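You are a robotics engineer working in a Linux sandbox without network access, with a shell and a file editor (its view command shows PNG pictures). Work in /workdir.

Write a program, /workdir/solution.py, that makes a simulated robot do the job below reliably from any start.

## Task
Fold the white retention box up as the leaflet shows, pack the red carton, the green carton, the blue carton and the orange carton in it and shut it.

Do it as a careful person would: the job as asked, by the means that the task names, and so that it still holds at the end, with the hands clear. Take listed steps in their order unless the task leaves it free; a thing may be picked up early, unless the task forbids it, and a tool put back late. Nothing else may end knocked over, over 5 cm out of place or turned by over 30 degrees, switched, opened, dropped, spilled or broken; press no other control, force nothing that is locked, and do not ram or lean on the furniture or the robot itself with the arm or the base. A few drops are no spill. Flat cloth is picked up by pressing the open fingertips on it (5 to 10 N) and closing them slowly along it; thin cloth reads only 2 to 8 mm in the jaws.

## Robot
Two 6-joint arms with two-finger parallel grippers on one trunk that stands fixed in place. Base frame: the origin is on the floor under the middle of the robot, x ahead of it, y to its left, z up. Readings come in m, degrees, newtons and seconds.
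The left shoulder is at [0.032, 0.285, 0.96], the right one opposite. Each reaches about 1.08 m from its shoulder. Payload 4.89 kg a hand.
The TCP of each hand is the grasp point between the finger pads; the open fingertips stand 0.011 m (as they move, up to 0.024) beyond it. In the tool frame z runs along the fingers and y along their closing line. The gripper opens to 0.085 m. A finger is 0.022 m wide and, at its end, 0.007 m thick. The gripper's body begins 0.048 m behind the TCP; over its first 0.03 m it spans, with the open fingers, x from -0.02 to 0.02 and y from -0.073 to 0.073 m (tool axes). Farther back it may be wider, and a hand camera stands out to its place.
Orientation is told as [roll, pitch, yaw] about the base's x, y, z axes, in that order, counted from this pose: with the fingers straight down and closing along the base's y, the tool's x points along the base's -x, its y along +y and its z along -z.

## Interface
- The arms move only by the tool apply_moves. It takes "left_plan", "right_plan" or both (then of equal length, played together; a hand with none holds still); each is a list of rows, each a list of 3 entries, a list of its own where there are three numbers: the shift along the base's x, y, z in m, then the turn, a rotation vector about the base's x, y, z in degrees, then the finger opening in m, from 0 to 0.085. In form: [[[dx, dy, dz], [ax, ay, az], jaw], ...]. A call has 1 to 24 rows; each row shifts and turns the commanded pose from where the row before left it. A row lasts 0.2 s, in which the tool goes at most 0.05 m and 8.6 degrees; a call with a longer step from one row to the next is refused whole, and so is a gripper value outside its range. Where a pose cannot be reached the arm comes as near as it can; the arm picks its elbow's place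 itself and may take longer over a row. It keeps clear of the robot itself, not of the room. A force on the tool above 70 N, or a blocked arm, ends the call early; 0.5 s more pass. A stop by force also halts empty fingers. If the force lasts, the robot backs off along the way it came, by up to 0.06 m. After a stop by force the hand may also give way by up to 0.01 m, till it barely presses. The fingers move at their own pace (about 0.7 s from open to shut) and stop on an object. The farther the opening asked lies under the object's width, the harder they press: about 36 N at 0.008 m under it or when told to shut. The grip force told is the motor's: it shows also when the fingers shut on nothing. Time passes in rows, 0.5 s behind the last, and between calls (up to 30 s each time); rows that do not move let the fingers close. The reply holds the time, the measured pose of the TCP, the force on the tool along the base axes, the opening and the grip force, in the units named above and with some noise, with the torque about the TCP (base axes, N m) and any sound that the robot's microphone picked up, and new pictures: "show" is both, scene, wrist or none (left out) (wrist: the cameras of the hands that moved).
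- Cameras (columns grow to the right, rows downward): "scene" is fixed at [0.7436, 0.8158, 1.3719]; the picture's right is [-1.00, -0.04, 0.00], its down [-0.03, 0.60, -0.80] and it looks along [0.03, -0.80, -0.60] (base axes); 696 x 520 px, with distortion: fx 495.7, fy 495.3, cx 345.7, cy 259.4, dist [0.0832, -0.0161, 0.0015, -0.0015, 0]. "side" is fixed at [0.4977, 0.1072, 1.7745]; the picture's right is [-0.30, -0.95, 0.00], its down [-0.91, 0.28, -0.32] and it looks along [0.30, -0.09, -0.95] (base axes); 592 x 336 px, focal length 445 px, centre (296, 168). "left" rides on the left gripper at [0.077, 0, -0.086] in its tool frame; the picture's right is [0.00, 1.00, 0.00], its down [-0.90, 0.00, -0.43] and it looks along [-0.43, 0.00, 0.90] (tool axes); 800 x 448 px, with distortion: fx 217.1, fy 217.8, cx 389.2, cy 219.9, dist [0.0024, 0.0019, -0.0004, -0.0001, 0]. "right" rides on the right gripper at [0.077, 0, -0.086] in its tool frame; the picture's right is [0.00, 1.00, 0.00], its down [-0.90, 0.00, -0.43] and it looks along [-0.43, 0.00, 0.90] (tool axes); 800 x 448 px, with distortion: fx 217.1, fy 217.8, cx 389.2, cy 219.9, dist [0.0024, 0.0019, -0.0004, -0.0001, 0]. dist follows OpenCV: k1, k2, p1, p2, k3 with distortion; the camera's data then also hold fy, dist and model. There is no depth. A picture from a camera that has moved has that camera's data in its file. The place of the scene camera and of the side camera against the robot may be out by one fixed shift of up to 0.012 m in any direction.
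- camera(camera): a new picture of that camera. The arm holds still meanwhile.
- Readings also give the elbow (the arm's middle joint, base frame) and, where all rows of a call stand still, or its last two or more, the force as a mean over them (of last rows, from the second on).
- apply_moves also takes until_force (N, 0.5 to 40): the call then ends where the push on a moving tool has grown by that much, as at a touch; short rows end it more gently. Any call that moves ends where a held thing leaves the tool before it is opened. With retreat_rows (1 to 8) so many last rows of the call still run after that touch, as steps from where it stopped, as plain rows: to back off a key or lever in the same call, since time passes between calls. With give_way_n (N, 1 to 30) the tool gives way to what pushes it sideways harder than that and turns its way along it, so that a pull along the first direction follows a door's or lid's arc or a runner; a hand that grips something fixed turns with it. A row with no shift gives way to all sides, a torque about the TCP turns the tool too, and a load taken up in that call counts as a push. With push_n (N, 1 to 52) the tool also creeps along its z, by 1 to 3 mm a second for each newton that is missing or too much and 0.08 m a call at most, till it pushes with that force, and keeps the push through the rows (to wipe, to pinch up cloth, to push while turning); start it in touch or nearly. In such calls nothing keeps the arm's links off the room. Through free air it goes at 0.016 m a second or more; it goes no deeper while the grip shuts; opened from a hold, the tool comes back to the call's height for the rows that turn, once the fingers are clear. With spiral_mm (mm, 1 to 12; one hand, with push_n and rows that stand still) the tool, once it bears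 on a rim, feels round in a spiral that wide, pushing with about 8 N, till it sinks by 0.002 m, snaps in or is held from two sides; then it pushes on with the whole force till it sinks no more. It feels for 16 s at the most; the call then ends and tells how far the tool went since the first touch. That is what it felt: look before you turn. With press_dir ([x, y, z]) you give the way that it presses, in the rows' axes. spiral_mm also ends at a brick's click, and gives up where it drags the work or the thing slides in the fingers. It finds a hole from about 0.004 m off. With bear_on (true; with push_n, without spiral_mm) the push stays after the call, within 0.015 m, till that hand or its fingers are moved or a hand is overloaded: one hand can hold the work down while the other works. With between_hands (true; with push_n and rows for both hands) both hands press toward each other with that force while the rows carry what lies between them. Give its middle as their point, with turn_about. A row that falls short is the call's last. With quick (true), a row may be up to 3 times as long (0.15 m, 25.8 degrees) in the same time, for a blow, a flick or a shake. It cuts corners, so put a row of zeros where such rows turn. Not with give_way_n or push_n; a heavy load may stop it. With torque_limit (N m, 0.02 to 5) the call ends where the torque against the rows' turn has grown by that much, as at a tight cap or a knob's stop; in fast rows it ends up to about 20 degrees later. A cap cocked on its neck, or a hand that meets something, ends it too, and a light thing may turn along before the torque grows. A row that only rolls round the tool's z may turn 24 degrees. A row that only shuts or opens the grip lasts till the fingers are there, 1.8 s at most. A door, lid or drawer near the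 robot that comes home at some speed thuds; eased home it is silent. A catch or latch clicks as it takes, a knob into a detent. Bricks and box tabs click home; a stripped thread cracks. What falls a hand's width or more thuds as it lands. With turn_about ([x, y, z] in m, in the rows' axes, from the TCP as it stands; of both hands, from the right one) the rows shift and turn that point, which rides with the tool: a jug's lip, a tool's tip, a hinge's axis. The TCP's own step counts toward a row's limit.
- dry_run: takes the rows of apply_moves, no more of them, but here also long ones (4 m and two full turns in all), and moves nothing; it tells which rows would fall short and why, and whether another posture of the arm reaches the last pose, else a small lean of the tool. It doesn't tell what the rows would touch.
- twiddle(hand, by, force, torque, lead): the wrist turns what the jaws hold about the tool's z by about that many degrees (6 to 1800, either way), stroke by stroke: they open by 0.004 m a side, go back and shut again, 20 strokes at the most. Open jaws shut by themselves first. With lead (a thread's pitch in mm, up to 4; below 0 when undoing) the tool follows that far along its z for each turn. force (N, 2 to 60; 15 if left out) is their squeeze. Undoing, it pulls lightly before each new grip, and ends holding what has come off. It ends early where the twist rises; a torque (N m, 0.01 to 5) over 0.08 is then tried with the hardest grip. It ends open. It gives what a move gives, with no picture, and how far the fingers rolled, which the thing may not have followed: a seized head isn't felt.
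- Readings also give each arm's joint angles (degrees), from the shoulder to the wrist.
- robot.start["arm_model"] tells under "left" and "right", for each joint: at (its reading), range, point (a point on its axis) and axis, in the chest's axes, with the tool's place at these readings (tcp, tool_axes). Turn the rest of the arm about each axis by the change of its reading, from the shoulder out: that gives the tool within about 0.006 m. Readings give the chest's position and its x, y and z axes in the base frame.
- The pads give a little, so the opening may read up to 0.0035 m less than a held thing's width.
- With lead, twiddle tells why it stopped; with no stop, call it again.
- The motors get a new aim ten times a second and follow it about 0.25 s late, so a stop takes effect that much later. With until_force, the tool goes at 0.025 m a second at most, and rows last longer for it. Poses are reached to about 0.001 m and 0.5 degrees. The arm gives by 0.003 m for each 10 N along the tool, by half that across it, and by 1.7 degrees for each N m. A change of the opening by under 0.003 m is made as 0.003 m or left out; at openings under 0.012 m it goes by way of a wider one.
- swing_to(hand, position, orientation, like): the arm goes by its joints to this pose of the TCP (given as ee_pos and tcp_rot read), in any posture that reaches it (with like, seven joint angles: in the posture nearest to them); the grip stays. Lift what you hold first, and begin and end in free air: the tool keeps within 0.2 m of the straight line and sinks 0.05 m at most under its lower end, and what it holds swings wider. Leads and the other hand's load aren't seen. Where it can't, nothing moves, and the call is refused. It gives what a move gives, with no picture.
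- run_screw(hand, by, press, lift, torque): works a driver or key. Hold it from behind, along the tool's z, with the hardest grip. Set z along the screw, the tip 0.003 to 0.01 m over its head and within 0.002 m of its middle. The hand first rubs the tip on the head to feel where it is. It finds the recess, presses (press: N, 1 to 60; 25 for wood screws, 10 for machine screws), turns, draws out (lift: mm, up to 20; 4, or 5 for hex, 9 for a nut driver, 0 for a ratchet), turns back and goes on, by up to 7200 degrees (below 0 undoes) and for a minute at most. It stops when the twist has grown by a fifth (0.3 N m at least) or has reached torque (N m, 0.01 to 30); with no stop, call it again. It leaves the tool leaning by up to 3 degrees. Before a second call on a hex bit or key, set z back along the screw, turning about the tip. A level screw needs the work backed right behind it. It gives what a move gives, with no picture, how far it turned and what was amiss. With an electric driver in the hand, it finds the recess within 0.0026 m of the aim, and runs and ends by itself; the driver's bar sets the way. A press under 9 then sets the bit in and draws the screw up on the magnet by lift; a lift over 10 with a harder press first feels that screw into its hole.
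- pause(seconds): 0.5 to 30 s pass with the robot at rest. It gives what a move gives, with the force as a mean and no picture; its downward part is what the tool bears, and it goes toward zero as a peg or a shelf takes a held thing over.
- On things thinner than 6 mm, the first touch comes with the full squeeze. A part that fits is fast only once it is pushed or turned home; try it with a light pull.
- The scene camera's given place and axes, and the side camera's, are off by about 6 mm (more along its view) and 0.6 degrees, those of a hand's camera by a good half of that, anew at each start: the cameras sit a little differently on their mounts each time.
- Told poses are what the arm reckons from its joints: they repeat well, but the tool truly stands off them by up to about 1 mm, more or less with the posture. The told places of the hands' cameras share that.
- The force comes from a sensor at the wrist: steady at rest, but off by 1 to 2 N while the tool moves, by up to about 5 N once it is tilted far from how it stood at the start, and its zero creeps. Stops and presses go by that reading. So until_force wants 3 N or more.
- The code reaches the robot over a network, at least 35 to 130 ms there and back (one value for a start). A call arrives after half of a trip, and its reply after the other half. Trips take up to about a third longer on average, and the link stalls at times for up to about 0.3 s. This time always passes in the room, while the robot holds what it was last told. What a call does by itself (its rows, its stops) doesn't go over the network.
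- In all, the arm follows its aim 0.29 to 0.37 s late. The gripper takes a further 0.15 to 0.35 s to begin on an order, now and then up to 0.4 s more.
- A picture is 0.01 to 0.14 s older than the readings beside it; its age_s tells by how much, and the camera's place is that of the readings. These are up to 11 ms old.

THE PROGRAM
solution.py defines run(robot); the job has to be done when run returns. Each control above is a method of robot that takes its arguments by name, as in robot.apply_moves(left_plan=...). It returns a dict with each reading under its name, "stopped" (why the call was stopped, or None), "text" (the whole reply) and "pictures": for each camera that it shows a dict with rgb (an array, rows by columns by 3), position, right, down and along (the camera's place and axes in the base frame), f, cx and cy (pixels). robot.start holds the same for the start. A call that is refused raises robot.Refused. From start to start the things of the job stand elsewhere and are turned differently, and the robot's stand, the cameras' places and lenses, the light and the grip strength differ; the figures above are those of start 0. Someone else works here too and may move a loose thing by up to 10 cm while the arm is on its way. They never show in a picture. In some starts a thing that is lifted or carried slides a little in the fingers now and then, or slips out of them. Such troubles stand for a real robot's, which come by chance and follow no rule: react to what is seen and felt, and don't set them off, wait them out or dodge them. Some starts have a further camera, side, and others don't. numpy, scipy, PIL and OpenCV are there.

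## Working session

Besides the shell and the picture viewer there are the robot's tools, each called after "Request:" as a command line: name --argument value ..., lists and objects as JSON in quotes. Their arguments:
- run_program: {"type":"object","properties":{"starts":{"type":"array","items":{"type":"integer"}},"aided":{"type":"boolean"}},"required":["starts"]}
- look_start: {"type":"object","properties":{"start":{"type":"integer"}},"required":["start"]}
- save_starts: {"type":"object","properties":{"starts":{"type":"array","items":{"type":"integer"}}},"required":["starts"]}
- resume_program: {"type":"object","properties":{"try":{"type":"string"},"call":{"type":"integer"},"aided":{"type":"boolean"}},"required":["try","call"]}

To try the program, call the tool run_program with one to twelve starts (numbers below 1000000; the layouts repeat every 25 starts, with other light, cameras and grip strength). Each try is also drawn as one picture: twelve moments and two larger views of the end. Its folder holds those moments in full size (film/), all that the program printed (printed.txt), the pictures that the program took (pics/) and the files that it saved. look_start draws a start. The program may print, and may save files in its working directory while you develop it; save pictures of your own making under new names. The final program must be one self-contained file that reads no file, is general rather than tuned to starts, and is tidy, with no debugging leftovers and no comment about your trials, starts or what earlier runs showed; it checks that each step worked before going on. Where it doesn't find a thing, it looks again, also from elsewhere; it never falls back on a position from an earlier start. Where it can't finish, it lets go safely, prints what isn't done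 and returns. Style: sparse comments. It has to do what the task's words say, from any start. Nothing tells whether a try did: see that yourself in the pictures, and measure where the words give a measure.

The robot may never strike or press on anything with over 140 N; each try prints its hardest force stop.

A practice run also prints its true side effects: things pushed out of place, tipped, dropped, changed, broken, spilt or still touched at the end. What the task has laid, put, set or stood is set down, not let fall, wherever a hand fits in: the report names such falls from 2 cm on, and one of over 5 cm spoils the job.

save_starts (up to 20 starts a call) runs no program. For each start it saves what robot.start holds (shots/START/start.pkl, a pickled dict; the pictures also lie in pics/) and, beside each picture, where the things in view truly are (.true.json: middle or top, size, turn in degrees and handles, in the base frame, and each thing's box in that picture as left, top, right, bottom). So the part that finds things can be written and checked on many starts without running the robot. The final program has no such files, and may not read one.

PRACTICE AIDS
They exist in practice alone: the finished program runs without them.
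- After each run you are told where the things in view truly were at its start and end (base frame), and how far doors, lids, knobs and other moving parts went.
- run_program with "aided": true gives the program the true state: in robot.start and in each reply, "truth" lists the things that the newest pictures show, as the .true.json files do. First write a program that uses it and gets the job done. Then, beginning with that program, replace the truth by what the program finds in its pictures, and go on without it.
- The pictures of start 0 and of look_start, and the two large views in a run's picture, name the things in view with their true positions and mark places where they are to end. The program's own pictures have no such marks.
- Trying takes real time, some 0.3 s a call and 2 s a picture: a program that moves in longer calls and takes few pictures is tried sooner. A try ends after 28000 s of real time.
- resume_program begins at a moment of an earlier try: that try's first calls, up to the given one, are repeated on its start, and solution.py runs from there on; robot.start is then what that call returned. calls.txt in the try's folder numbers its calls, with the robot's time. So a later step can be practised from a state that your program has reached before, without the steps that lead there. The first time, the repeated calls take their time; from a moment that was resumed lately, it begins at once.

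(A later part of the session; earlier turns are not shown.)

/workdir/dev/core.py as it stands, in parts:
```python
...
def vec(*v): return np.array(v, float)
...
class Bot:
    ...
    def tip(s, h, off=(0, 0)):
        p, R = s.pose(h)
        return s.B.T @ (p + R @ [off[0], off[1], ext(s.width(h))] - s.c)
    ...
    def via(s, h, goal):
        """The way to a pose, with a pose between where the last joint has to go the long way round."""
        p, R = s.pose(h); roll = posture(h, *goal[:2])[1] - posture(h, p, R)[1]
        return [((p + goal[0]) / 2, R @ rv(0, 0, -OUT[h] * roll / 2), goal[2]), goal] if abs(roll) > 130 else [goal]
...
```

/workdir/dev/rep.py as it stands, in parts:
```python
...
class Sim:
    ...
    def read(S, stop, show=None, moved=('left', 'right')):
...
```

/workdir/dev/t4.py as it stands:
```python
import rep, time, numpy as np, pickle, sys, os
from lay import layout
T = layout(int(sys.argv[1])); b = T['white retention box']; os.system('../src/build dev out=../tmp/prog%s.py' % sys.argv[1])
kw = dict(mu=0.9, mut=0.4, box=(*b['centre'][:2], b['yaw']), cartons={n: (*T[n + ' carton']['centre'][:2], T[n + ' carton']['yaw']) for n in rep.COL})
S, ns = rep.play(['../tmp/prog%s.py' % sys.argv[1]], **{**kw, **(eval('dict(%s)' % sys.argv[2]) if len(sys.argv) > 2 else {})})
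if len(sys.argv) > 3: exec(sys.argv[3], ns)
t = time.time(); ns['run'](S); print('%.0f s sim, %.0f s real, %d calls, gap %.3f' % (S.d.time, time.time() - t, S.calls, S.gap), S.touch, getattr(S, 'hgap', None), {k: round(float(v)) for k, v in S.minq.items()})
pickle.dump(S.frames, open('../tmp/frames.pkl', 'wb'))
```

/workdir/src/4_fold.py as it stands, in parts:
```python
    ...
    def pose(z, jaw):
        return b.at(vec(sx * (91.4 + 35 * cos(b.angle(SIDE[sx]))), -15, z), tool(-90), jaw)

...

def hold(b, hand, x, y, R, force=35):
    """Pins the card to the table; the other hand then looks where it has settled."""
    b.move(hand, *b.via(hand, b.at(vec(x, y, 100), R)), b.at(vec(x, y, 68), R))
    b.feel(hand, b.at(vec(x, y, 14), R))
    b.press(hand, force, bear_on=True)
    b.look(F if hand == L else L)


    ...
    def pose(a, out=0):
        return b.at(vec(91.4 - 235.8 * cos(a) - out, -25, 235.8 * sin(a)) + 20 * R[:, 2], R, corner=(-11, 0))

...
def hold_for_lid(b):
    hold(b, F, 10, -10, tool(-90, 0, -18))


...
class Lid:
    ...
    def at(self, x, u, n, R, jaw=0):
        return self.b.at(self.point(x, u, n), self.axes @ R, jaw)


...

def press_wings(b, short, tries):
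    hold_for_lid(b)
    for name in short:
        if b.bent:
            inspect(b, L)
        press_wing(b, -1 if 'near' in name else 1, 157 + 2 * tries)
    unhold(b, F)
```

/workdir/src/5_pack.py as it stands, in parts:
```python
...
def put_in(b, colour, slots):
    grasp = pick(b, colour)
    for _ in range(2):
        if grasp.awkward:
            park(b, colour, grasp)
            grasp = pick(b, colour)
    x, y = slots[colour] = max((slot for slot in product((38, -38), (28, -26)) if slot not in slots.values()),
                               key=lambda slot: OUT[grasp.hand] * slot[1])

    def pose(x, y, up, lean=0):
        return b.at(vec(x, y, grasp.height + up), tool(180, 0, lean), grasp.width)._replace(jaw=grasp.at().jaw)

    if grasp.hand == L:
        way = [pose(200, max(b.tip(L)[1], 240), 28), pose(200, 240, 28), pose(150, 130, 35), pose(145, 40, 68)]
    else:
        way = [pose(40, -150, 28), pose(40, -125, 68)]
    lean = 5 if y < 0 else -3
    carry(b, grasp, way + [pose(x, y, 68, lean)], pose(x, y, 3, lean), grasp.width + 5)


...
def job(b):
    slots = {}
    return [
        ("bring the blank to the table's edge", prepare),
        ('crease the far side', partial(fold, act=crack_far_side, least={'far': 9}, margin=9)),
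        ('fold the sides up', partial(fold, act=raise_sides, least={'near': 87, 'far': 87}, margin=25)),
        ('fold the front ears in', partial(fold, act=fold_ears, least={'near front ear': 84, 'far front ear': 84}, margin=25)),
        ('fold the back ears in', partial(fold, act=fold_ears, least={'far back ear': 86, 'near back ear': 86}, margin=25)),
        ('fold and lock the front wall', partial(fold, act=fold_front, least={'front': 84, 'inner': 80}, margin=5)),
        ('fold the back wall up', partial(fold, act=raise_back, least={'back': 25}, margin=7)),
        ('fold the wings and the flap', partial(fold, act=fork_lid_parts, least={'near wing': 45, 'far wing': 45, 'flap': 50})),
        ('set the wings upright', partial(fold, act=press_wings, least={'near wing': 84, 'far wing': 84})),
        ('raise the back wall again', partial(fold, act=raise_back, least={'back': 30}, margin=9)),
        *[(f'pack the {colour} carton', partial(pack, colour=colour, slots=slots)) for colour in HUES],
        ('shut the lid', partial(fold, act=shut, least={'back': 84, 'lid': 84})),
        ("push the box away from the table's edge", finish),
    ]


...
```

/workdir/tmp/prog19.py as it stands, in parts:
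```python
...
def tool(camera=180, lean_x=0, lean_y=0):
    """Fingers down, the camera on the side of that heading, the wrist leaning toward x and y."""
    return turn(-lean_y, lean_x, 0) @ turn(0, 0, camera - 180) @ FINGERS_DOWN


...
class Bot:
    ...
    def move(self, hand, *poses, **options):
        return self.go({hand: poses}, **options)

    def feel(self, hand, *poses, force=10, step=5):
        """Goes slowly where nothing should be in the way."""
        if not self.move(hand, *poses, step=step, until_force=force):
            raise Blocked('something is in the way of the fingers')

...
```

```bash
cd /workdir/dev; tail -n 120 log.txt | cut -c1-170
```

```text
L-1 attempt t=376 [626.3 -41.4  12.3] err [0. 0. 0.]
== step 8 set the wings upright call 195
  . slide_by_wall 196 r tip [ 91.4 -15.   62. ] F [0. 0. 0.] w 40.0
  . slide_by_wall 197 r tip [ 91.4 -14.9  30. ] F [0. 0. 0.] w 40.0
  . slide_by_wall 198 r tip [ 91.4 -15.   29.9] F [-0.1  0.1 -0.2] w 3.0
  . slide 199 r tip [ 91.4 -15.1  29.9] F [ 0.   0.  -0.2] w 3.0
  . slide_by_wall 200 r tip [ 91.4 -15.   30.8] F [0. 0. 0.] w 30.0
L-1 attempt t=392 [623.  -20.2   0.1] err [0. 0. 0.]
  . hold 207 r tip [ 10.1 -10.1  14.1] F [0. 0. 0.] w 0.0
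  . hold 208 r tip [ 10.1 -10.    5.7] F [-0.1  1.  37.9] w 0.0
L-1 hold t=401 [623.  -20.2   0.1] err [0. 0. 0.]
  . press_wing 211 l tip [-91.9 151.1 118.2] F [-4.7 -0.1 -0.2] w 0.0
  . press_wing 212 l tip [-90.8 213.8  30.1] F [-4.3 -3.7  0.6] w 0.0
  . press_wing 213 l tip [-67.9 216.4  15.4] F [-6.3  3.8  2.1] w 0.0
  . press_wings 217 l tip [ -0.  160.  234.9] F [0. 0. 0.] w 0.0
L-1 press_wings t=418 [625.  -20.7  -3.2] err [0. 0. 0.] back=41(41) lid=7(7) NW=85(85)
  . press_wing 220 l tip [ 91.8 151.2 118.3] F [ 3.5 -0.  -0.3] w 0.0
  . press_wing 221 l tip [ 90.8 214.3  30.2] F [ 4.  -1.2  1.3] w 0.0
  . press_wing 222 l tip [ 68.  216.   15.2] F [6.3 4.3 2.2] w 0.0
L-1 attempt t=439 [622.3 -21.3   0.2] err [0. 0. 0.] back=41(41) lid=7(7) FW=84(84)
  . hold 231 r tip [ 10.  -10.1  14. ] F [0. 0. 0.] w 0.0
  . hold 232 r tip [ 10.  -10.1   5.7] F [ 0.   1.  37.8] w 0.0
L-1 hold t=447 [622.3 -21.3   0.2] err [0. 0. 0.]
  . press_wing 235 l tip [ 91.4 151.  118.2] F [ 2.5 -0.1 -0.3] w 0.0
  . press_wing 236 l tip [ 90.9 214.3  30.2] F [ 2.4 -2.3  0.9] w 0.0
  . press_wing 237 l tip [ 67.5 216.   14.5] F [4.7 3.7 3.3] w 0.0
L-1 attempt t=468 [620.  -22.9   3.8] err [0. 0. 0.] back=41(41) lid=7(7) FW=85(85)
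== step 9 raise the back wall again call 244
== step 10 pack the red carton call 244
  grasp red left 0
  . pick 247 l tip [210.9 459.9  99.5] F [0. 0. 0.] w 85.0
  grasp red left 0
  . pick 249 l tip [210.9 459.8  38.3] F [0. 0. 0.] w 56.0
  . pick 250 l tip [210.9 459.9  10.3] F [0. 0. 0.] w 56.0
  . pick 251 l tip [210.9 459.9   7. ] F [ 0.   0.  -0.2] w 35.9
  . carry 253 l tip [38.1 28.1 75. ] F [ 0.   0.  -0.2] w 35.9
  . carry 255 l tip [37.1 28.9 39.9] F [-0.1  0.   0.9] w 35.9
  . carry 256 l tip [37.2 28.9 41.2] F [-0.  -0.1  0. ] w 41.0
  . carry 257 l tip [ 37.2  28.9 131.1] F [0. 0. 0.] w 41.0
L-1 pack t=496 [600.9 -56.1   7.2] err [0. 0. 0.]
== step 11 pack the green carton call 263
  grasp green left 0
  . pick 266 l tip [351.4 395.2  99.5] F [0. 0. 0.] w 85.0
  grasp green left 0
  . pick 268 l tip [351.4 395.2  38.4] F [0. 0. 0.] w 56.0
  . pick 269 l tip [351.4 395.2  10.3] F [0. 0. 0.] w 56.0
  . pick 270 l tip [351.4 395.2   7. ] F [ 0.   0.  -0.2] w 35.9
  . carry 273 l tip [-37.9  28.   75. ] F [ 0.   0.  -0.2] w 35.9
  . carry 275 l tip [-37.9  28.   14.9] F [ 0.1 -0.  -0.2] w 35.9
  . carry 276 l tip [-37.9  28.   16.4] F [0. 0. 0.] w 41.0
  . carry 277 l tip [-37.9  28.  106.3] F [0. 0. 0.] w 41.0
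L-1 pack t=530 [576.9 -80.5  17.5] err [0. 0. 0.]
== step 12 pack the blue carton call 283
  grasp blue right 0
  . pick 286 r tip [  -4.3 -323.2   99.5] F [0. 0. 0.] w 85.0
  grasp blue right 0
  . pick 288 r tip [  -4.3 -323.2   38.3] F [0. 0. 0.] w 56.0
  . pick 289 r tip [  -4.3 -323.2   10.3] F [0. 0. 0.] w 56.0
  . pick 290 r tip [  -4.3 -323.2    7. ] F [ 0.   0.  -0.2] w 35.9
  . carry 292 r tip [ 38.1 -26.   75. ] F [ 0.   0.  -0.2] w 35.9
  . carry 294 r tip [ 38.  -26.   32.7] F [-0.1  0.   0.3] w 35.9
  . carry 295 r tip [ 37.9 -26.   33.9] F [-0.  -0.1  0. ] w 41.0
  . carry 296 r tip [ 38.  -25.9 123.9] F [0. 0. 0.] w 41.0
L-1 pack t=557 [576.9 -80.5  17.5] err [0. 0. 0.]
== step 13 pack the orange carton call 302
  grasp orange right 0
  . pick 305 r tip [ 252.2 -341.1   99.5] F [0. 0. 0.] w 85.0
  grasp orange right 0
  . pick 307 r tip [ 252.2 -341.1   38.3] F [0. 0. 0.] w 56.0
  . pick 308 r tip [ 252.2 -341.1   10.3] F [0. 0. 0.] w 56.0
  . pick 309 r tip [ 252.2 -341.1    7. ] F [ 0.   0.  -0.2] w 35.9
  . carry 311 r tip [-38. -26.  75.] F [ 0.   0.  -0.2] w 35.9
  . carry 313 r tip [-38.  -26.   11.6] F [0.  0.  0.5] w 35.9
  . carry 314 r tip [-38.  -25.9  12.8] F [0. 0. 0.] w 41.0
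  . carry 315 r tip [-38.  -25.9 102.8] F [0. 0. 0.] w 41.0
L-1 pack t=588 [576.9 -80.5  17.5] err [0. 0. 0.]
== step 14 shut the lid call 321
  . slide_by_wall 322 r tip [ 91.2 -15.   62.1] F [0. 0. 0.] w 40.0
  . slide_by_wall 323 r tip [ 91.3 -15.   30. ] F [0. 0. 0.] w 40.0
  . slide_by_wall 324 r tip [ 91.2 -15.   29.9] F [ 0.1  0.2 -0.2] w 3.0
  . slide 325 r tip [ 91.1 -15.   29.8] F [-0.1  0.  -0.6] w 3.0
  . slide_by_wall 326 r tip [ 91.2 -15.   30.7] F [0. 0. 0.] w 30.0
L-1 attempt t=605 [622.7 -20.1   0.1] err [0. 0. 0.]
  . shut 334 r tip [-15.5 -65.5  63.5] F [-3.7 -1.1 38.4] w 0.0
  . shut 336 l tip [-74.3  89.6 154.7] F [-0.9  1.3 -0.2] w 0.0
  . shut 337 l tip [ -0.3  54.2 106.6] F [-1.7  3.4  2. ] w 0.0
  . lower 338 l tip [ -0.4  43.2 100. ] F [-4.3 12.7  9.2] w 0.0
   stop: stopped in row 4 (left hand): the force on the tool passed its limit
  !! Blocked stopped in row 4 (left hand): the force on the tool passed its limit in lower
  . lower 339 l tip [  0.1  40.5 101.2] F [-0.7  2.6  2.9] w 0.0
L-1 attempt t=630 [ 621.4 -104.2    0.4] err [0. 0. 0.] back=50(50) lid=18(18)
  . slide_by_wall 346 r tip [ 91.5 -15.   62. ] F [0. 0. 0.] w 40.0
  . slide_by_wall 347 r tip [ 91.5 -14.9  30. ] F [0. 0. 0.] w 40.0
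  . slide_by_wall 348 r tip [ 91.4 -15.   29.9] F [ 0.   0.1 -0.6] w 3.0
  . slide 349 r tip [ 91.4 -15.1  29.9] F [ 0.1 -0.1 -0.6] w 3.0
  . slide_by_wall 350 r tip [ 91.4 -15.   30.8] F [0. 0. 0.] w 30.0
L-1 attempt t=647 [623.  -20.4   0.2] err [0. 0. 0.]
  . shut 358 r tip [-15.5 -65.5  63.6] F [-3.  -1.8 38.9] w 0.0
  . shut 360 l tip [-74.1  89.5 154.8] F [-0.3  0.7 -0.1] w 0.0
  . shut 361 l tip [ -0.1  53.9 106.3] F [-0.7  1.2  1.1] w 0.0
  . lower 362 l tip [-0.3 43.4 99.8] F [-2.1 11.1  7.1] w 0.0
   stop: stopped in row 4 (left hand): the force on the tool passed its limit
  !! Blocked stopped in row 4 (left hand): the force on the tool passed its limit in lower
  . lower 363 l tip [  0.2  40.4 101.2] F [-0.5  2.3  2.4] w 0.0
L-1 attempt t=672 [ 620.9 -105.3    0.6] err [0. 0. 0.] back=50(50) lid=19(19)
  . slide_by_wall 370 r tip [ 91.5 -15.   62. ] F [0. 0. 0.] w 40.0
  . slide_by_wall 371 r tip [ 91.4 -15.   30. ] F [0. 0. 0.] w 40.0
  . slide_by_wall 372 r tip [ 91.4 -15.1  29.9] F [ 0.   0.1 -0.5] w 3.0
  . slide 373 r tip [ 91.4 -15.1  29.9] F [ 0.1 -0.1 -0.6] w 3.0
  . slide_by_wall 374 r tip [ 91.4 -15.   30.8] F [0. 0. 0.] w 30.0
L-1 attempt t=690 [623.  -20.5   0.2] err [0. 0. 0.]
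  . shut 382 r tip [-15.5 -65.6  63.5] F [-2.4 -5.4 35.9] w 0.0
  . shut 384 l tip [-74.1  89.6 154.8] F [-0.3  0.6  0.1] w 0.0
  . shut 385 l tip [ -0.2  53.8 106.3] F [-0.5  1.   2.2] w 0.0
  . lower 386 l tip [-0.3 43.3 99.8] F [-3.2 11.1  7.4] w 0.0
   stop: stopped in row 4 (left hand): the force on the tool passed its limit
  !! Blocked stopped in row 4 (left hand): the force on the tool passed its limit in lower
  . lower 387 l tip [  0.2  40.3 101.1] F [-0.5  1.9  3.5] w 0.0
L-1 attempt t=715 [ 620.8 -104.9    0.7] err [0. 0. 0.] back=50(50) lid=19(19)
Stopped: the back panel does not stay folded. Not done: shut the lid; push the box away from the table's edge.
```

View /workdir/start0/pics/000_scene.png

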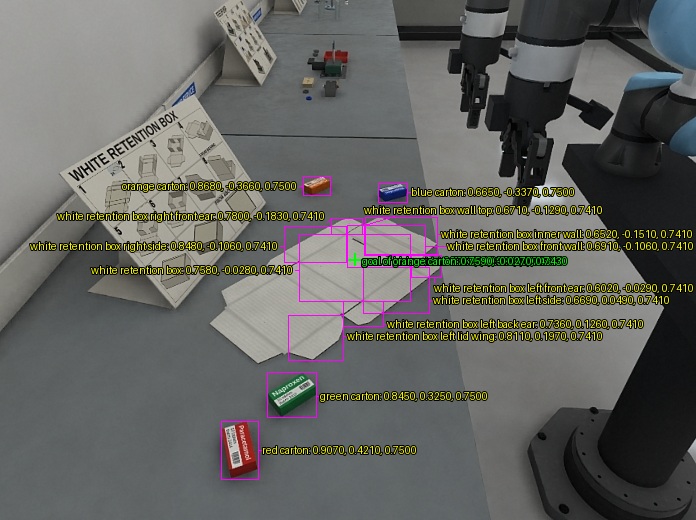

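```bash
cd /workdir/src; python - <<'E'
import re
s=open('4_fold.py').read()
s=s.replace("hold(b, F, 10, -10, tool(-90, 0, -18))","hold(b, F, 12, -10, tool(-90, 12, -18))")
open('4_fold.py','w').write(s)
s=open('5_pack.py').read()
s=s.replace("way = [pose(200, max(b.tip(L)[1], 240), 28), pose(200, 240, 28), pose(150, 130, 35), pose(145, 40, 68)]","way = [pose(220, max(b.tip(L)[1], 300), 28), pose(220, 70, 28), pose(150, 20, 35), pose(140, 20, 68)]")
open('5_pack.py','w').write(s)
E
cd ../dev; time python t4.py 19 "init={'side':(152,90),'ear':(0,-30)}, box=(0.632,-0.02,1), edge=0.57" | cut -c1-1500; grep -v '^  \. \(slide\|hold\|pick\|tuck\|sweep\)' log.txt | grep -v grasp | cut -c1-150 | tail -n 75
```

```text
682 s sim, 108 s real, 304 calls, gap 0.043 {('left side', 'left foll-1'): (12.2, 162.2), ('inner wall', 'right foll1'): (16.1, 186.4), ('lid flap', 'left foll-1'): (5.3, 276.1), ('left lid wing', 'left link-1'): (6.2, 380.5), ('left lid wing', 'left link1'): (6.0, 380.5), ('right lid wing', 'left link1'): (1.5, 398.0), ('left lid wing', 'left foll1'): (3.1, 567.4), ('lid', 'left foll1'): (3.0, 567.5)} (0.0203, 'left body', 'right cam', 89) {'left': 48, 'right': 40}
  . fork_flap 176 l tip [-24.9 205.6 164.8] F [0. 0. 0.] w 25.0
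L-1 attempt t=359 [622.9 -20.4   0.7] err [0. 0. 0.] back=41(41) lid=7(7) flap=60(60) NW=60(60) FW=60(60)
== step 8 set the wings upright call 182
L-1 hold t=368 [623.  -20.4   0.7] err [0. 0. 0.]
  . press_wing 188 l tip [-91.9 151.1 118.3] F [-4.4  0.2  0.2] w 0.0
  . press_wing 189 l tip [-90.8 213.8  30.1] F [-4.2 -3.6  0.6] w 0.0
  . press_wing 190 l tip [-67.9 216.1  15.3] F [-6.1  2.8  2. ] w 0.0
  . press_wings 194 l tip [  0.  160.  234.9] F [0. 0. 0.] w 0.0
L-1 press_wings t=385 [625.3 -20.   -1.8] err [0. 0. 0.] back=41(41) lid=7(7) NW=88(88)
  . press_wing 197 l tip [ 91.8 151.1 118.4] F [4.4 0.6 0.8] w 0.0
  . press_wing 198 l tip [ 90.8 214.2  30.1] F [ 3.9 -1.4  1.2] w 0.0
  . press_wing 199 l tip [ 67.7 216.2  15.5] F [4.8 5.3 3.4] w 0.0
L-1 attempt t=405 [622.  -21.6   1.8] err [0. 0. 0.] back=41(41) lid=7(7) FW=82(82)
L-1 hold t=414 [622.1 -21.6   1.8] err [0. 0. 0.]
  . press_wing 212 l tip [ 91.6 150.9 118.2] F [ 2.8 -0.2 -0.5] w 0.0
  . press_wing 213 l tip [ 90.8 214.3  30.3] F [ 2.7 -2.6  0.8] w 0.0
  . press_wing 214 l tip [ 67.6 216.2  14.3] F [5.6 4.4 2.6] w 0.0
L-1 attempt t=434 [620.  -23.5   5.6] err [0. 0. 0.] back=41(41) lid=7(7) FW=84(84)
== step 9 raise the back wall again call 221
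== step 10 pack the red carton call 221
  . carry 231 l tip [38.  28.1 75. ] F [ 0.   0.  -0.2] w 35.9
  . carry 233 l tip [38. 28. 11.] F [0.  0.  0.2] w 35.9
  . carry 234 l tip [38.  28.  12.3] F [0. 0. 0.] w 41.0
  . carry 235 l tip [ 38.   28.  102.3] F [0. 0. 0.] w 41.0
L-1 pack t=466 [620.  -23.5   5.6] err [0. 0. 0.]
== step 11 pack the green carton call 241
  . carry 251 l tip [-38.   28.1  75. ] F [ 0.   0.  -0.2] w 35.9
  . carry 253 l tip [-38.   27.9  10.9] F [0.  0.  0.1] w 35.9
  . carry 254 l tip [-38.   27.9  12.3] F [0. 0. 0.] w 41.0
  . carry 255 l tip [-38.   27.9 102.3] F [0. 0. 0.] w 41.0
L-1 pack t=499 [620.  -23.5   5.6] err [0. 0. 0.]
== step 12 pack the blue carton call 261
  . carry 270 r tip [ 38.  -26.   75.1] F [ 0.   0.  -0.2] w 35.9
  . carry 272 r tip [ 38.  -26.1  11.6] F [0. 0. 0.] w 35.9
  . carry 273 r tip [ 38.  -25.9  12.9] F [0. 0. 0.] w 41.0
  . carry 274 r tip [ 38.  -25.9 102.9] F [0. 0. 0.] w 41.0
L-1 pack t=527 [620.  -23.5   5.6] err [0. 0. 0.]
== step 13 pack the orange carton call 280
  . carry 289 r tip [-38.  -26.   75.1] F [ 0.   0.  -0.2] w 35.9
  . carry 291 r tip [-38.  -26.   11.7] F [0. 0. 0.] w 35.9
  . carry 292 r tip [-38. -26.  13.] F [0. 0. 0.] w 41.0
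  . carry 293 r tip [-38.  -26.  102.9] F [0. 0. 0.] w 41.0
L-1 pack t=557 [620.  -23.5   5.6] err [0. 0. 0.]
== step 14 shut the lid call 299
  . shut 302 r tip [-15.5 -65.4  63.5] F [-2.3 -4.9 33.5] w 0.0
  . shut 304 l tip [-74.2  89.6 154.7] F [-0.9  1.3 -0.4] w 0.0
  . shut 305 l tip [ -0.3  54.2 106.6] F [-2.3  3.7  1.3] w 0.0
  . lower 306 l tip [-0.5 43.1 99.9] F [-4.  11.9  8.8] w 0.0
   stop: stopped in row 4 (left hand): the force on the tool passed its limit
  !! Blocked stopped in row 4 (left hand): the force on the tool passed its limit in lower
  . lower 307 l tip [  0.1  40.5 101.2] F [-0.5  2.7  7.5] w 0.0
L-1 attempt t=583 [ 627.4 -111.     5.4] err [0. 0. 0.] back=50(50) lid=18(18)
L-1 attempt t=599 [623.1 -20.4   0.2] err [0. 0. 0.]
  . shut 326 r tip [-15.5 -65.6  63.5] F [-2.8 -2.8 34.5] w 0.0
  . shut 328 l tip [-74.1  89.5 154.8] F [-0.3  0.6  0.7] w 0.0
  . shut 329 l tip [ -0.1  53.9 106.4] F [-0.6  1.2  0.8] w 0.0
  . lower 330 l tip [-0.3 43.1 99.6] F [-1.7 10.3  6.1] w 0.0
  . lower 331 l tip [  0.1  38.4 100.2] F [ 5.6 40.7 49. ] w 0.0
  . shut 333 r tip [ -15.  -115.2   80.2] F [0. 0. 0.] w 0.0
   stop: stopped in row 1 (left hand): the force on the tool passed its limit
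  !! Blocked stopped in row 1 (left hand): the force on the tool passed its limit in lower
  . lower 334 l tip [ -0.4  33.1 100.5] F [-0.1  1.2  4.1] w 0.0
L-1 attempt t=629 [ 620.2 -111.4   -0. ] err [0. 0. 0.] back=50(50) lid=19(19)
L-1 attempt t=646 [622.9 -20.4   0.2] err [0. 0. 0.]
  . shut 353 r tip [-15.5 -65.6  63.5] F [-3.8 -6.3 40.2] w 0.0
  . shut 355 l tip [-74.1  89.5 154.8] F [-0.4  0.8  0.5] w 0.0
  . shut 356 l tip [ -0.1  53.9 106.3] F [-0.6  1.   2.4] w 0.0
  . lower 357 l tip [-0.3 43.  99.6] F [-2.1  7.9  8.3] w 0.0
  . lower 358 l tip [  0.1  38.7 100.2] F [-3.2 36.6 58.9] w 0.0
  . shut 360 r tip [ -15.1 -115.2   80.1] F [0. 0. 0.] w 0.0
   stop: stopped in row 1 (left hand): the force on the tool passed its limit
  !! Blocked stopped in row 1 (left hand): the force on the tool passed its limit in lower
  . lower 361 l tip [ -0.4  33.4 100.6] F [-0.1  1.1  4.2] w 0.0
L-1 attempt t=676 [ 620.7 -112.     0. ] err [0. 0. 0.] back=50(50) lid=19(19)
Stopped: the back panel does not stay folded. Not done: shut the lid; push the box away from the table's edge.
real	1m49.203s
user	1m49.010s
sys	0m0.202s
```

```bash
cd /workdir/src; python - <<'E'
s=open('4_fold.py').read()
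s=s.replace('''def hold(b, hand, x, y, R, force=35):
    """Pins the card to the table; the other hand then looks where it has settled."""
    b.move(hand, *b.via(hand, b.at(vec(x, y, 100), R)), b.at(vec(x, y, 68), R))
    b.feel(hand, b.at(vec(x, y, 14), R))
''','''def hold(b, hand, x, y, R, force=35, jaw=0):
    """Pins the card to the table; the other hand then looks where it has settled."""
    b.move(hand, *b.via(hand, b.at(vec(x, y, 100), R, jaw)), b.at(vec(x, y, 68), R, jaw))
    b.feel(hand, b.at(vec(x, y, 14), R, jaw))
''')
s=s.replace('''def press_wings(b, short, tries):
    hold_for_lid(b)
''','''def press_wings(b, short, tries):
    hold(b, F, 0, -5, tool(-90, 0, -18), force=42, jaw=84)
''')
open('4_fold.py','w').write(s)
s=open('5_pack.py').read()
s=s.replace("least={'near wing': 84, 'far wing': 84}","least={'near wing': 87, 'far wing': 87}")
open('5_pack.py','w').write(s)
E
cd ../dev; time python t4.py 19 "init={'side':(152,90),'ear':(0,-30)}, box=(0.632,-0.02,1), edge=0.57" | cut -c1-1500; grep -v '^  \. \(slide\|hold\|pick\|tuck\|sweep\|carry\)' log.txt | grep -v grasp | cut -c1-150 | sed -n '/step 8/,$p'
```

```text
593 s sim, 92 s real, 262 calls, gap 0.043 {('left side', 'left foll-1'): (12.2, 162.2), ('inner wall', 'right foll1'): (16.1, 186.4), ('lid flap', 'left foll-1'): (5.3, 276.1), ('right lid wing', 'left link1'): (7.0, 397.9), ('left lid wing', 'left foll1'): (4.3, 538.3), ('lid', 'left foll1'): (2.8, 538.8), ('lid flap', 'right link1'): (10.4, 557.2)} (0.0203, 'left body', 'right cam', 89) {'left': 44, 'right': 40}
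== step 8 set the wings upright call 182
L-1 hold t=368 [623.  -20.4   0.7] err [0. 0. 0.]
  . press_wing 188 l tip [-91.9 151.  118.1] F [-4.7 -0.2 -0.5] w 0.0
  . press_wing 189 l tip [-90.8 214.   30.3] F [-4.3 -3.2  0.7] w 0.0
  . press_wing 190 l tip [-67.7 215.6  15.4] F [-5.8  1.2  2.1] w 0.0
  . press_wings 194 l tip [  0.  160.  234.9] F [0. 0. 0.] w 0.0
L-1 press_wings t=385 [624.4 -21.   -1.4] err [0. 0. 0.] back=41(41) lid=7(7) NW=89(89)
  . press_wing 197 l tip [ 91.9 151.1 118.2] F [4.8 0.2 0.2] w 0.0
  . press_wing 198 l tip [ 90.7 214.2  30.3] F [ 4.3 -2.7  0.8] w 0.0
  . press_wing 199 l tip [ 67.8 215.5  15.3] F [5.4 1.6 2.5] w 0.0
L-1 attempt t=405 [622.7 -20.2   0.7] err [0. 0. 0.] back=41(41) lid=7(7) FW=89(89)
== step 9 raise the back wall again call 206
== step 10 pack the red carton call 206
L-1 pack t=438 [622.7 -20.2   0.7] err [0. 0. 0.]
== step 11 pack the green carton call 226
L-1 pack t=471 [622.7 -20.2   0.7] err [0. 0. 0.]
== step 12 pack the blue carton call 246
L-1 pack t=499 [622.7 -20.2   0.7] err [0. 0. 0.]
== step 13 pack the orange carton call 265
L-1 pack t=529 [622.7 -20.2   0.7] err [0. 0. 0.]
== step 14 shut the lid call 284
  . shut 287 r tip [-15.5 -65.6  63.5] F [-2.9 -3.1 31.9] w 0.0
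  . shut 289 l tip [-74.2  89.7 154.7] F [-0.9  1.3 -0.6] w 0.0
  . shut 290 l tip [ -0.3  54.1 106.5] F [-2.   3.3  2.2] w 0.0
  . lower 291 l tip [-0.1 41.7 98.6] F [-3.1  4.3  1.4] w 0.0
  . lower 292 l tip [ 0.2 33.7 91.2] F [-2.2  3.7  2. ] w 0.0
  . shut 294 r tip [ -15.  -115.2   79.4] F [0. 0. 0.] w 0.0
  . lower 295 l tip [ 0.1 32.8 76.1] F [-0.1 -1.4  4.8] w 0.0
  . shut 297 r tip [ -0.  -73.4  56.7] F [-0.2 -4.3 -5.2] w 0.0
  . lower 298 l tip [-0.1 29.7 65.3] F [-1.4  4.5 15.7] w 0.0
  . lower 300 l tip [ 0.  28.5 59.1] F [-1.5  1.9  5. ] w 0.0
  . shut 303 r tip [ -0.  -52.2  59.7] F [-0.  -0.8  1.3] w 0.0
L-1 attempt t=577 [621.1 -21.6   0.7] err [0. 0. 0.] back=88(88) lid=92(92)
== step 15 push the box away from the table's edge call 309
  . rest 311 l tip [103.2 350.4 245.2] F [0. 0. 0.] w 0.0
  . push_in 313 r tip [-44.1  -0.   17.4] F [-0.4  0.   0.1] w 0.0
L-1 attempt t=590 [679.  -21.    0.6] err [0. 0. 0.]
real	1m33.224s
user	1m33.107s
sys	0m0.181s
```

```bash
cd /workdir; src/build dev; python -c "import ast;ast.parse(open('solution.py').read())"
```

```text
(no output)
```

Request:
run_program --starts '[0,5,19]' --aided true

```text
start 0: the program ran to its end; ended at 511 s after 257 calls; force stops 2, the hardest at 90 N; side effects: none; picture: runs/036_start0/film.png
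truly, at the start (base frame, m): white retention box middle [0.758, -0.028, 0.741], turned -41.0 degrees; red carton middle [0.907, 0.421, 0.75], turned 113.0 degrees; white retention box inside top [0.759, -0.027, 0.743], turned -41.0 degrees; green carton middle [0.845, 0.325, 0.75], turned -139.0 degrees; blue carton middle [0.665, -0.337, 0.75], turned 31.0 degrees; orange carton middle [0.868, -0.366, 0.75], turned 47.0 degrees; white retention box inner wall middle [0.652, -0.151, 0.741], turned to -0.0 degrees (shut 90.0, open 0.0); white retention box wall top middle [0.671, -0.129, 0.741], turned to -0.0 degrees (shut 90.0, open 0.0); white retention box left front ear middle [0.602, -0.029, 0.741], turned to -0.0 degrees (shut 90.0, open 0.0); white retention box front wall middle [0.691, -0.106, 0.741], turned to -0.0 degrees (shut 90.0, open 0.0); white retention box left side middle [0.669, 0.049, 0.741], turned to -0.0 degrees (shut 90.0, open 0.0); white retention box right front ear middle [0.78, -0.183, 0.741], turned to -0.0 degrees (shut 90.0, open 0.0); white retention box left back ear middle [0.736, 0.126, 0.741], turned to 0.0 degrees (shut 90.0, open 0.0); white retention box left lid wing middle [0.811, 0.197, 0.741], turned to 0.0 degrees (shut 90.0, open 0.0); white retention box right side middle [0.848, -0.106, 0.741], turned to -0.0 degrees (shut 90.0, open 0.0)
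truly, at the end (base frame, m): white retention box middle [0.629, -0.02, 0.741], turned 0.0 degrees; red carton middle [0.907, 0.421, 0.75], turned 113.0 degrees; white retention box inside top [0.629, -0.018, 0.743], turned 0.0 degrees; green carton middle [0.753, 0.468, 0.75], turned -138.0 degrees; blue carton middle [0.665, -0.337, 0.75], turned 31.0 degrees; orange carton middle [0.868, -0.366, 0.75], turned 47.0 degrees; white retention box lid flap middle [0.629, 0.275, 0.742], turned to 0.0 degrees (shut 90.0, open 0.0); white retention box right lid wing middle [0.736, 0.185, 0.742], turned to 0.9 degrees (shut 90.0, open 0.0); white retention box inner wall middle [0.629, -0.112, 0.811], turned to 25.1 degrees (shut 90.0, open 0.0); white retention box wall top middle [0.629, -0.128, 0.787], turned to 49.1 degrees (shut 90.0, open 0.0); white retention box lid middle [0.629, 0.182, 0.742], turned to -0.0 degrees (shut 90.0, open 0.0); white retention box right front ear middle [0.692, -0.094, 0.769], turned to 88.5 degrees (shut 90.0, open 0.0); white retention box front wall middle [0.629, -0.113, 0.763], turned to 52.3 degrees (shut 90.0, open 0.0); white retention box left lid wing middle [0.522, 0.185, 0.741], turned to -0.3 degrees (shut 90.0, open 0.0); white retention box right back ear middle [0.692, 0.054, 0.769], turned to 88.5 degrees (shut 90.0, open 0.0); white retention box left front ear middle [0.565, -0.093, 0.77], turned to 89.1 degrees (shut 90.0, open 0.0)
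truly, parts that move: white retention box inner wall turns from 90 (shut) to 0 (open) degrees: -0 at the start, -0 to 50.1 on the way, 25.1 at the end; white retention box wall top turns from 90 (shut) to 0 (open) degrees: -0 at the start, -0 to 90.4 on the way, 49.1 at the end; white retention box left front ear turns from 90 (shut) to 0 (open) degrees: -0 at the start, -46.5 to 152.9 on the way, 89.1 at the end; white retention box front wall turns from 90 (shut) to 0 (open) degrees: -0 at the start, -0 to 91.3 on the way, 52.3 at the end; white retention box left side turns from 90 (shut) to 0 (open) degrees: -0 at the start, -1.5 to 151.5 on the way, 86.5 at the end; white retention box right front ear turns from 90 (shut) to 0 (open) degrees: -0 at the start, -58.8 to 152.5 on the way, 88.5 at the end; white retention box left back ear turns from 90 (shut) to 0 (open) degrees: 0 at the start, -46.5 to 155.7 on the way, 89.2 at the end; white retention box left lid wing turns from 90 (shut) to 0 (open) degrees: 0 at the start, -0.4 to 0 on the way, -0.3 at the end

start 5: the program ran to its end; ended at 779 s after 408 calls; force stops 2, the hardest at 72 N; side effects: none; picture: runs/036_start5/film.png
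truly, at the start (base frame, m): white retention box middle [0.828, -0.082, 0.741], turned 151.0 degrees; red carton middle [0.96, 0.348, 0.75], turned 167.0 degrees; white retention box inside top [0.827, -0.083, 0.743], turned 151.0 degrees; green carton middle [0.746, 0.346, 0.75], turned -151.0 degrees; blue carton middle [0.678, -0.54, 0.75], turned -175.0 degrees; orange carton middle [0.88, -0.463, 0.75], turned 72.0 degrees; white retention box lid flap middle [0.685, -0.339, 0.741], turned to 0.0 degrees (shut 90.0, open 0.0); white retention box lid middle [0.73, -0.258, 0.741], turned to 0.0 degrees (shut 90.0, open 0.0); white retention box right lid wing middle [0.635, -0.209, 0.741], turned to 0.0 degrees (shut 90.0, open 0.0); white retention box left lid wing middle [0.823, -0.312, 0.741], turned to 0.0 degrees (shut 90.0, open 0.0); white retention box back wall middle [0.778, -0.172, 0.741], turned to -0.0 degrees (shut 90.0, open 0.0); white retention box right side middle [0.725, -0.024, 0.741], turned to -0.0 degrees (shut 90.0, open 0.0); white retention box right front ear middle [0.774, 0.065, 0.741], turned to -0.0 degrees (shut 90.0, open 0.0); white retention box right back ear middle [0.675, -0.114, 0.741], turned to 0.0 degrees (shut 90.0, open 0.0); white retention box left back ear middle [0.882, -0.228, 0.741], turned to 0.0 degrees (shut 90.0, open 0.0); white retention box front wall middle [0.878, 0.009, 0.741], turned to -0.0 degrees (shut 90.0, open 0.0)
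truly, at the end (base frame, m): white retention box middle [0.614, 0.026, 0.741], turned 179.0 degrees; red carton middle [0.624, 0.058, 0.753], turned -178.0 degrees; white retention box inside top [0.614, 0.024, 0.743], turned 179.0 degrees; green carton middle [0.558, 0.054, 0.753], turned -178.0 degrees; blue carton middle [0.622, -0.003, 0.753], turned 179.0 degrees; orange carton middle [0.556, -0.001, 0.753], turned -1.0 degrees; white retention box wall top middle [0.615, 0.099, 0.794], turned to 91.8 degrees (shut 90.0, open 0.0); white retention box left front ear middle [0.677, 0.099, 0.768], turned to 89.6 degrees (shut 90.0, open 0.0); white retention box lid flap middle [0.615, 0.092, 0.781], turned to 91.6 degrees (shut 90.0, open 0.0); white retention box front wall middle [0.615, 0.103, 0.768], turned to 89.5 degrees (shut 90.0, open 0.0); white retention box inner wall middle [0.615, 0.096, 0.768], turned to 87.4 degrees (shut 90.0, open 0.0); white retention box left lid wing middle [0.72, 0.021, 0.804], turned to -13.2 degrees (shut 90.0, open 0.0); white retention box right front ear middle [0.552, 0.1, 0.768], turned to 89.6 degrees (shut 90.0, open 0.0); white retention box left back ear middle [0.675, -0.047, 0.768], turned to 91.3 degrees (shut 90.0, open 0.0); white retention box back wall middle [0.613, -0.051, 0.768], turned to 88.8 degrees (shut 90.0, open 0.0); white retention box left side middle [0.706, 0.025, 0.768], turned to 89.3 degrees (shut 90.0, open 0.0)
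truly, parts that move: white retention box lid flap turns from 90 (shut) to 0 (open) degrees: 0 at the start, -4 to 113 on the way, 91.6 at the end; white retention box lid turns from 90 (shut) to 0 (open) degrees: 0 at the start, -0.4 to 91 on the way, 87.7 at the end; white retention box right lid wing turns from 90 (shut) to 0 (open) degrees: 0 at the start, -20.1 to 101.1 on the way, -13.3 at the end; white retention box left lid wing turns from 90 (shut) to 0 (open) degrees: 0 at the start, -13.2 to 110.6 on the way, -13.2 at the end; white retention box back wall turns from 90 (shut) to 0 (open) degrees: -0 at the start, -0.9 to 91.1 on the way, 88.8 at the end; white retention box right side turns from 90 (shut) to 0 (open) degrees: -0 at the start, -0 to 152.4 on the way, 89.3 at the end; white retention box right front ear turns from 90 (shut) to 0 (open) degrees: -0 at the start, -50.1 to 150.3 on the way, 89.6 at the end; white retention box right back ear turns from 90 (shut) to 0 (open) degrees: 0 at the start, -50 to 154 on the way, 89.5 at the end

start 19: the program ran to its end; ended at 538 s after 271 calls; force stops 1, the hardest at 78 N; side effects: none; picture: runs/036_start19/film.png
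truly, at the start (base frame, m): white retention box middle [0.749, -0.095, 0.741], turned -2.0 degrees; red carton middle [0.802, 0.389, 0.75], turned -116.0 degrees; white retention box inside top [0.749, -0.093, 0.743], turned -2.0 degrees; green carton middle [0.833, 0.281, 0.75], turned 128.0 degrees; blue carton middle [0.67, -0.389, 0.75], turned -167.0 degrees; orange carton middle [0.922, -0.333, 0.75], turned 96.0 degrees; white retention box left front ear middle [0.628, -0.194, 0.741], turned to -0.0 degrees (shut 90.0, open 0.0); white retention box left lid wing middle [0.648, 0.113, 0.741], turned to 0.0 degrees (shut 90.0, open 0.0); white retention box left back ear middle [0.634, 0.011, 0.741], turned to 0.0 degrees (shut 90.0, open 0.0); white retention box inner wall middle [0.744, -0.257, 0.741], turned to -0.0 degrees (shut 90.0, open 0.0); white retention box wall top middle [0.745, -0.228, 0.741], turned to -0.0 degrees (shut 90.0, open 0.0); white retention box front wall middle [0.746, -0.198, 0.741], turned to -0.0 degrees (shut 90.0, open 0.0); white retention box left side middle [0.631, -0.091, 0.741], turned to -0.0 degrees (shut 90.0, open 0.0); white retention box lid middle [0.755, 0.106, 0.741], turned to 0.0 degrees (shut 90.0, open 0.0); white retention box lid flap middle [0.758, 0.2, 0.741], turned to 0.0 degrees (shut 90.0, open 0.0); white retention box back wall middle [0.752, 0.008, 0.741], turned to -0.0 degrees (shut 90.0, open 0.0)
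truly, at the end (base frame, m): white retention box middle [0.63, -0.019, 0.742], turned 0.0 degrees; red carton middle [0.802, 0.389, 0.75], turned -116.0 degrees; white retention box inside top [0.63, -0.017, 0.743], turned 0.0 degrees; green carton middle [0.661, 0.401, 0.75], turned 128.0 degrees; blue carton middle [0.67, -0.389, 0.75], turned -167.0 degrees; orange carton middle [0.84, -0.397, 0.75], turned 96.0 degrees; white retention box lid flap middle [0.629, 0.276, 0.742], turned to 0.0 degrees (shut 90.0, open 0.0); white retention box inner wall middle [0.63, -0.124, 0.815], turned to 16.3 degrees (shut 90.0, open 0.0); white retention box right lid wing middle [0.736, 0.186, 0.742], turned to 1.1 degrees (shut 90.0, open 0.0); white retention box wall top middle [0.63, -0.129, 0.786], turned to 34.0 degrees (shut 90.0, open 0.0); white retention box lid middle [0.629, 0.182, 0.741], turned to 0.0 degrees (shut 90.0, open 0.0); white retention box right front ear middle [0.692, -0.093, 0.768], turned to 88.0 degrees (shut 90.0, open 0.0); white retention box front wall middle [0.63, -0.112, 0.762], turned to 51.1 degrees (shut 90.0, open 0.0); white retention box left lid wing middle [0.522, 0.185, 0.741], turned to 0.0 degrees (shut 90.0, open 0.0); white retention box right back ear middle [0.692, 0.055, 0.768], turned to 89.7 degrees (shut 90.0, open 0.0); white retention box left front ear middle [0.565, -0.093, 0.771], turned to 88.5 degrees (shut 90.0, open 0.0)
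truly, parts that move: white retention box left front ear turns from 90 (shut) to 0 (open) degrees: -0 at the start, -67.4 to 153.2 on the way, 88.5 at the end; white retention box left lid wing turns from 90 (shut) to 0 (open) degrees: 0 at the start, 0 to 0 on the way, 0 at the end; white retention box left back ear turns from 90 (shut) to 0 (open) degrees: 0 at the start, -67.3 to 153.2 on the way, 88.5 at the end; white retention box inner wall turns from 90 (shut) to 0 (open) degrees: -0 at the start, -0 to 32.8 on the way, 16.3 at the end; white retention box wall top turns from 90 (shut) to 0 (open) degrees: -0 at the start, -0 to 65.7 on the way, 34 at the end; white retention box front wall turns from 90 (shut) to 0 (open) degrees: -0 at the start, -0.1 to 92.3 on the way, 51.1 at the end; white retention box left side turns from 90 (shut) to 0 (open) degrees: -0 at the start, -0.6 to 157.6 on the way, 84.9 at the end; white retention box lid turns from 90 (shut) to 0 (open) degrees: 0 at the start, -0.2 to 0.1 on the way, 0 at the end
```

```bash
cd /workdir; grep -v '^  \. \(slide\|hold\|pick\|carry\|rest\|fold_ear\|raise_side\|crack\|inspect\|attempt\|calib\|survey\|search\)' runs/036_start0/log.txt | cut -c1-190
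```

```text
== step 0 bring the blank to the table's edge call 0
  carton red (array([911.4, 423.8]), 112, 21, np.float64(1.2)) [4.4 2.8]
  carton green (array([849.6, 327.9]), 41, 21, np.float64(0.8)) [4.6 2.9]
  carton blue (array([ 668.4, -323.8]), 50, 66, np.float64(6.5)) [ 3.4 13.2]
  carton orange (array([ 874.2, -366. ]), 46, 21, np.float64(0.9)) [ 6.2 -0. ]
  carton red (array([910.8, 422.8]), 113, 21, np.float64(1.1)) [3.8 1.8]
  carton green (array([849.1, 323.3]), 42, 21, np.float64(1.8)) [ 4.1 -1.7]
  carton blue (array([ 664. , -328.4]), 31, 36, np.float64(3.8)) [-1.   8.6]
  carton orange (array([ 872.9, -349.6]), 149, 21, np.float64(5.0)) [ 4.9 16.4]
  carton red (array([911.5, 423. ]), 114, 21, np.float64(0.7)) [4.5 2. ]
  carton green (array([849.3, 326.9]), 40, 21, np.float64(1.3)) [4.3 1.9]
  carton blue (array([ 670.7, -337.6]), 31, 21, np.float64(0.6)) [ 5.7 -0.6]
  carton orange (array([ 873.7, -366. ]), 48, 21, np.float64(0.7)) [ 5.7 -0. ]
  grasp green left 0
  carton green (array([844.7, 328.7]), 42, 21, np.float64(0.7)) [-0.3  3.7]
  grasp green left 0
  carton green (array([752.2, 471.7]), 42, 21, np.float64(0.8)) [-0.8  3.7]
L6 slide_flat t=46 [760.6 -28.8 -40.7] sup 0.84 cpu 0 err [ 2.6 -0.8  0.3]
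L7 attempt t=65 [645.4  -5.5  -7.7] sup 0.69 cpu 0 err [2.4 2.5 0.3]
L8 slide_flat t=67 [646.3  -8.   -7.9] sup 0.79 cpu 0 err [ 3.3 -0.   0.1]
L9 attempt t=82 [628.8 -18.5  -0.4] sup 0.68 cpu 0 err [2.8 1.5 0.6]
L10 calibrate t=85 [628.8 -17.8  -0.4] sup 0.69 cpu 0 err [2.8 2.2 0.6]
L13 calibrate t=95 [625.6 -19.1  -0.6] sup 0.96 cpu 0 err [-0.4  0.9  0.4]
== step 1 crease the far side call 72 edge 570.4 {'left': array([-2. , -0.1, -0.9, -0.5,  0. ,  0.1]), 'right': array([ 0.4, -1.2, -3.2, -0.3, -0.1,  0.2])}
L14 hold t=103 [626.1 -19.   -0.6] sup 0.92 cpu 0 err [0.1 1.  0.4]
L15 attempt t=120 [630.5 -20.    0.2] sup 0.94 cpu 0 err [-0.5  1.   0.2] far=15
== step 2 fold the sides up call 86
L16 hold t=128 [631.  -19.8   0.1] sup 0.88 cpu 0 err [-0.   1.2  0.1] near=-2(1)
L17 attempt t=164 [632.5 -19.9   0.3] sup 0.73 cpu 1 err [0.5 1.1 0.3] near=95 NFE=-20(-21) NBE=2(-21) far=88 FFE=-27(-28) FBE=-27(-28)
== step 3 fold the front ears in call 103
L18 hold t=173 [632.9 -20.3   0.2] sup 0.70 cpu 0 err [-0.1  0.7  0.2] near=95(86) NBE=2(-21)
L19 attempt t=232 [634.3 -20.4  -0. ] sup 0.73 cpu 1 err [-0.7  0.6 -0. ] near=95 NFE=92(89) NBE=2(-21) far=85 FFE=89(88)
== step 4 fold the back ears in call 128
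L20 hold t=241 [634.4 -20.5   0.1] sup 0.70 cpu 0 err [-0.6  0.5  0.1] near=94(84) NBE=2(-21)
   stop: stopped in row 3 (left hand): the held thing left the tool; the commanded pose is now the 
L21 attempt t=300 [644.1 -32.3  -5.9] sup 0.82 cpu 1 err [-0.9  0.7  0.1] near=70 NBE=75(75) far=83 FBE=89(89)
L22 hold t=308 [644.1 -32.5  -5.9] sup 0.80 cpu 0 err [-0.9  0.5  0.1]
   stop: stopped in row 10 (left hand): the held thing left the tool; the commanded pose is now the
L23 attempt t=337 [645.2 -29.5  -8.8] sup 0.85 cpu 0 err [-0.8  0.5  0.2] near=71 NBE=89(89)
== step 5 fold and lock the front wall call 170
L24 attempt t=355 [627.1 -19.2  -0.1] sup 0.73 cpu 0 err [-0.9  0.8 -0.1]
L25 hold t=363 [627.3 -19.3  -0.1] sup 0.74 cpu 0 err [-0.7  0.7 -0.1] far=84(88)
  . lift 186 r tip [-77.6 -89.   70.1] F [ 1.8 -1.  -0.2] w 0.0
  . fold_front 190 r tip [  -0.1 -109.7  130. ] F [0.5 0.2 0.4] w 0.0
L26 fold_front t=380 [627.8 -19.4  -0.2] sup 0.72 cpu 0 err [-0.2  0.6 -0.2] front=49(47) far=84(88)
  . sweep 193 r tip [-30.  -83.3  93.2] F [ 1.2 -1.   0.1] w 0.0
  . sweep 194 r tip [-29.  -63.3  70.1] F [ 1.  -1.9  9.1] w 0.0
  . sweep 195 r tip [-29.2 -56.8  56. ] F [ 2.  -5.8 10.8] w 0.0
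  . sweep 197 r tip [-27.8 -40.9  50.4] F [ -2.7 -14.6  56.8] w 0.0
  . tuck 200 r tip [ -29.4 -114.6  126. ] F [ 0.4  0.  -0.2] w 85.3
  !! look failed 27
L28 attempt t=409 [626.2 -15.9  -0.6] sup 0.60 cpu 3 err [-1.8  1.1 -0.6] front=53(52) top=43(49) inner=31(25)
L29 hold t=420 [625.7 -15.9  -0.8] sup 0.52 cpu 1 err [-2.3  1.1 -0.8] top=43(49) inner=31(25) near=71(86) far=85(88)
  . sweep 213 r tip [-29.2 -84.1  93.5] F [ 0.9 -0.5  0.1] w 0.0
  . sweep 214 r tip [-30.3 -62.5  66.4] F [ 0.8 -0.2  1.5] w 0.0
  . sweep 215 r tip [-29.7 -56.5  56.9] F [-2.3 -0.9  8.7] w 0.0
  . sweep 217 r tip [-29.7 -42.8  52.9] F [-12.3 -18.7  61.3] w 0.0
   stop: stopped in row 2 (right hand): the force on the tool passed its limit at 88 N (the reading
  !! Blocked stopped in row 2 (right hand): the force on the tool passed its limit at 88 N (t in sweep
L30 attempt t=447 [629.6 -14.4  -0.6] sup 0.62 cpu 3 err [-1.4  0.6  0.4] front=54(52) top=42(49) inner=31(25)
L31 attempt t=467 [625.1 -20.5   0.2] sup 0.65 cpu 0 err [-0.9  0.5  0.2] top=42(49) inner=31(25)
L32 hold t=475 [625.9 -20.6   0.3] sup 0.57 cpu 1 err [-0.1  0.4  0.3] top=42(49) inner=31(25) near=71(86)
  . sweep 241 r tip [-29.6 -83.5  93.5] F [ 1.   0.2 -0.2] w 0.0
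  . sweep 242 r tip [-30.3 -62.9  66.9] F [ 0.6 -0.   1.7] w 0.0
  . sweep 243 r tip [-29.5 -56.8  57.1] F [ 0.6 -0.9  7.2] w 0.0
  . sweep 245 r tip [-29.4 -43.2  53.3] F [-13.5 -19.   63.2] w 0.0
   stop: stopped in row 2 (right hand): the force on the tool passed its limit at 90 N (the reading
  !! Blocked stopped in row 2 (right hand): the force on the tool passed its limit at 90 N (t in sweep
L33 attempt t=502 [627.9 -19.3   0. ] sup 0.65 cpu 3 err [-1.1  0.7  0. ] front=54(52) top=43(49) inner=31(25)
Stopped: the front panel does not stay folded. Not done: fold and lock the front wall; fold the back wall up; fold the wings and the flap; set the wings upright; raise the back wall again; p
```

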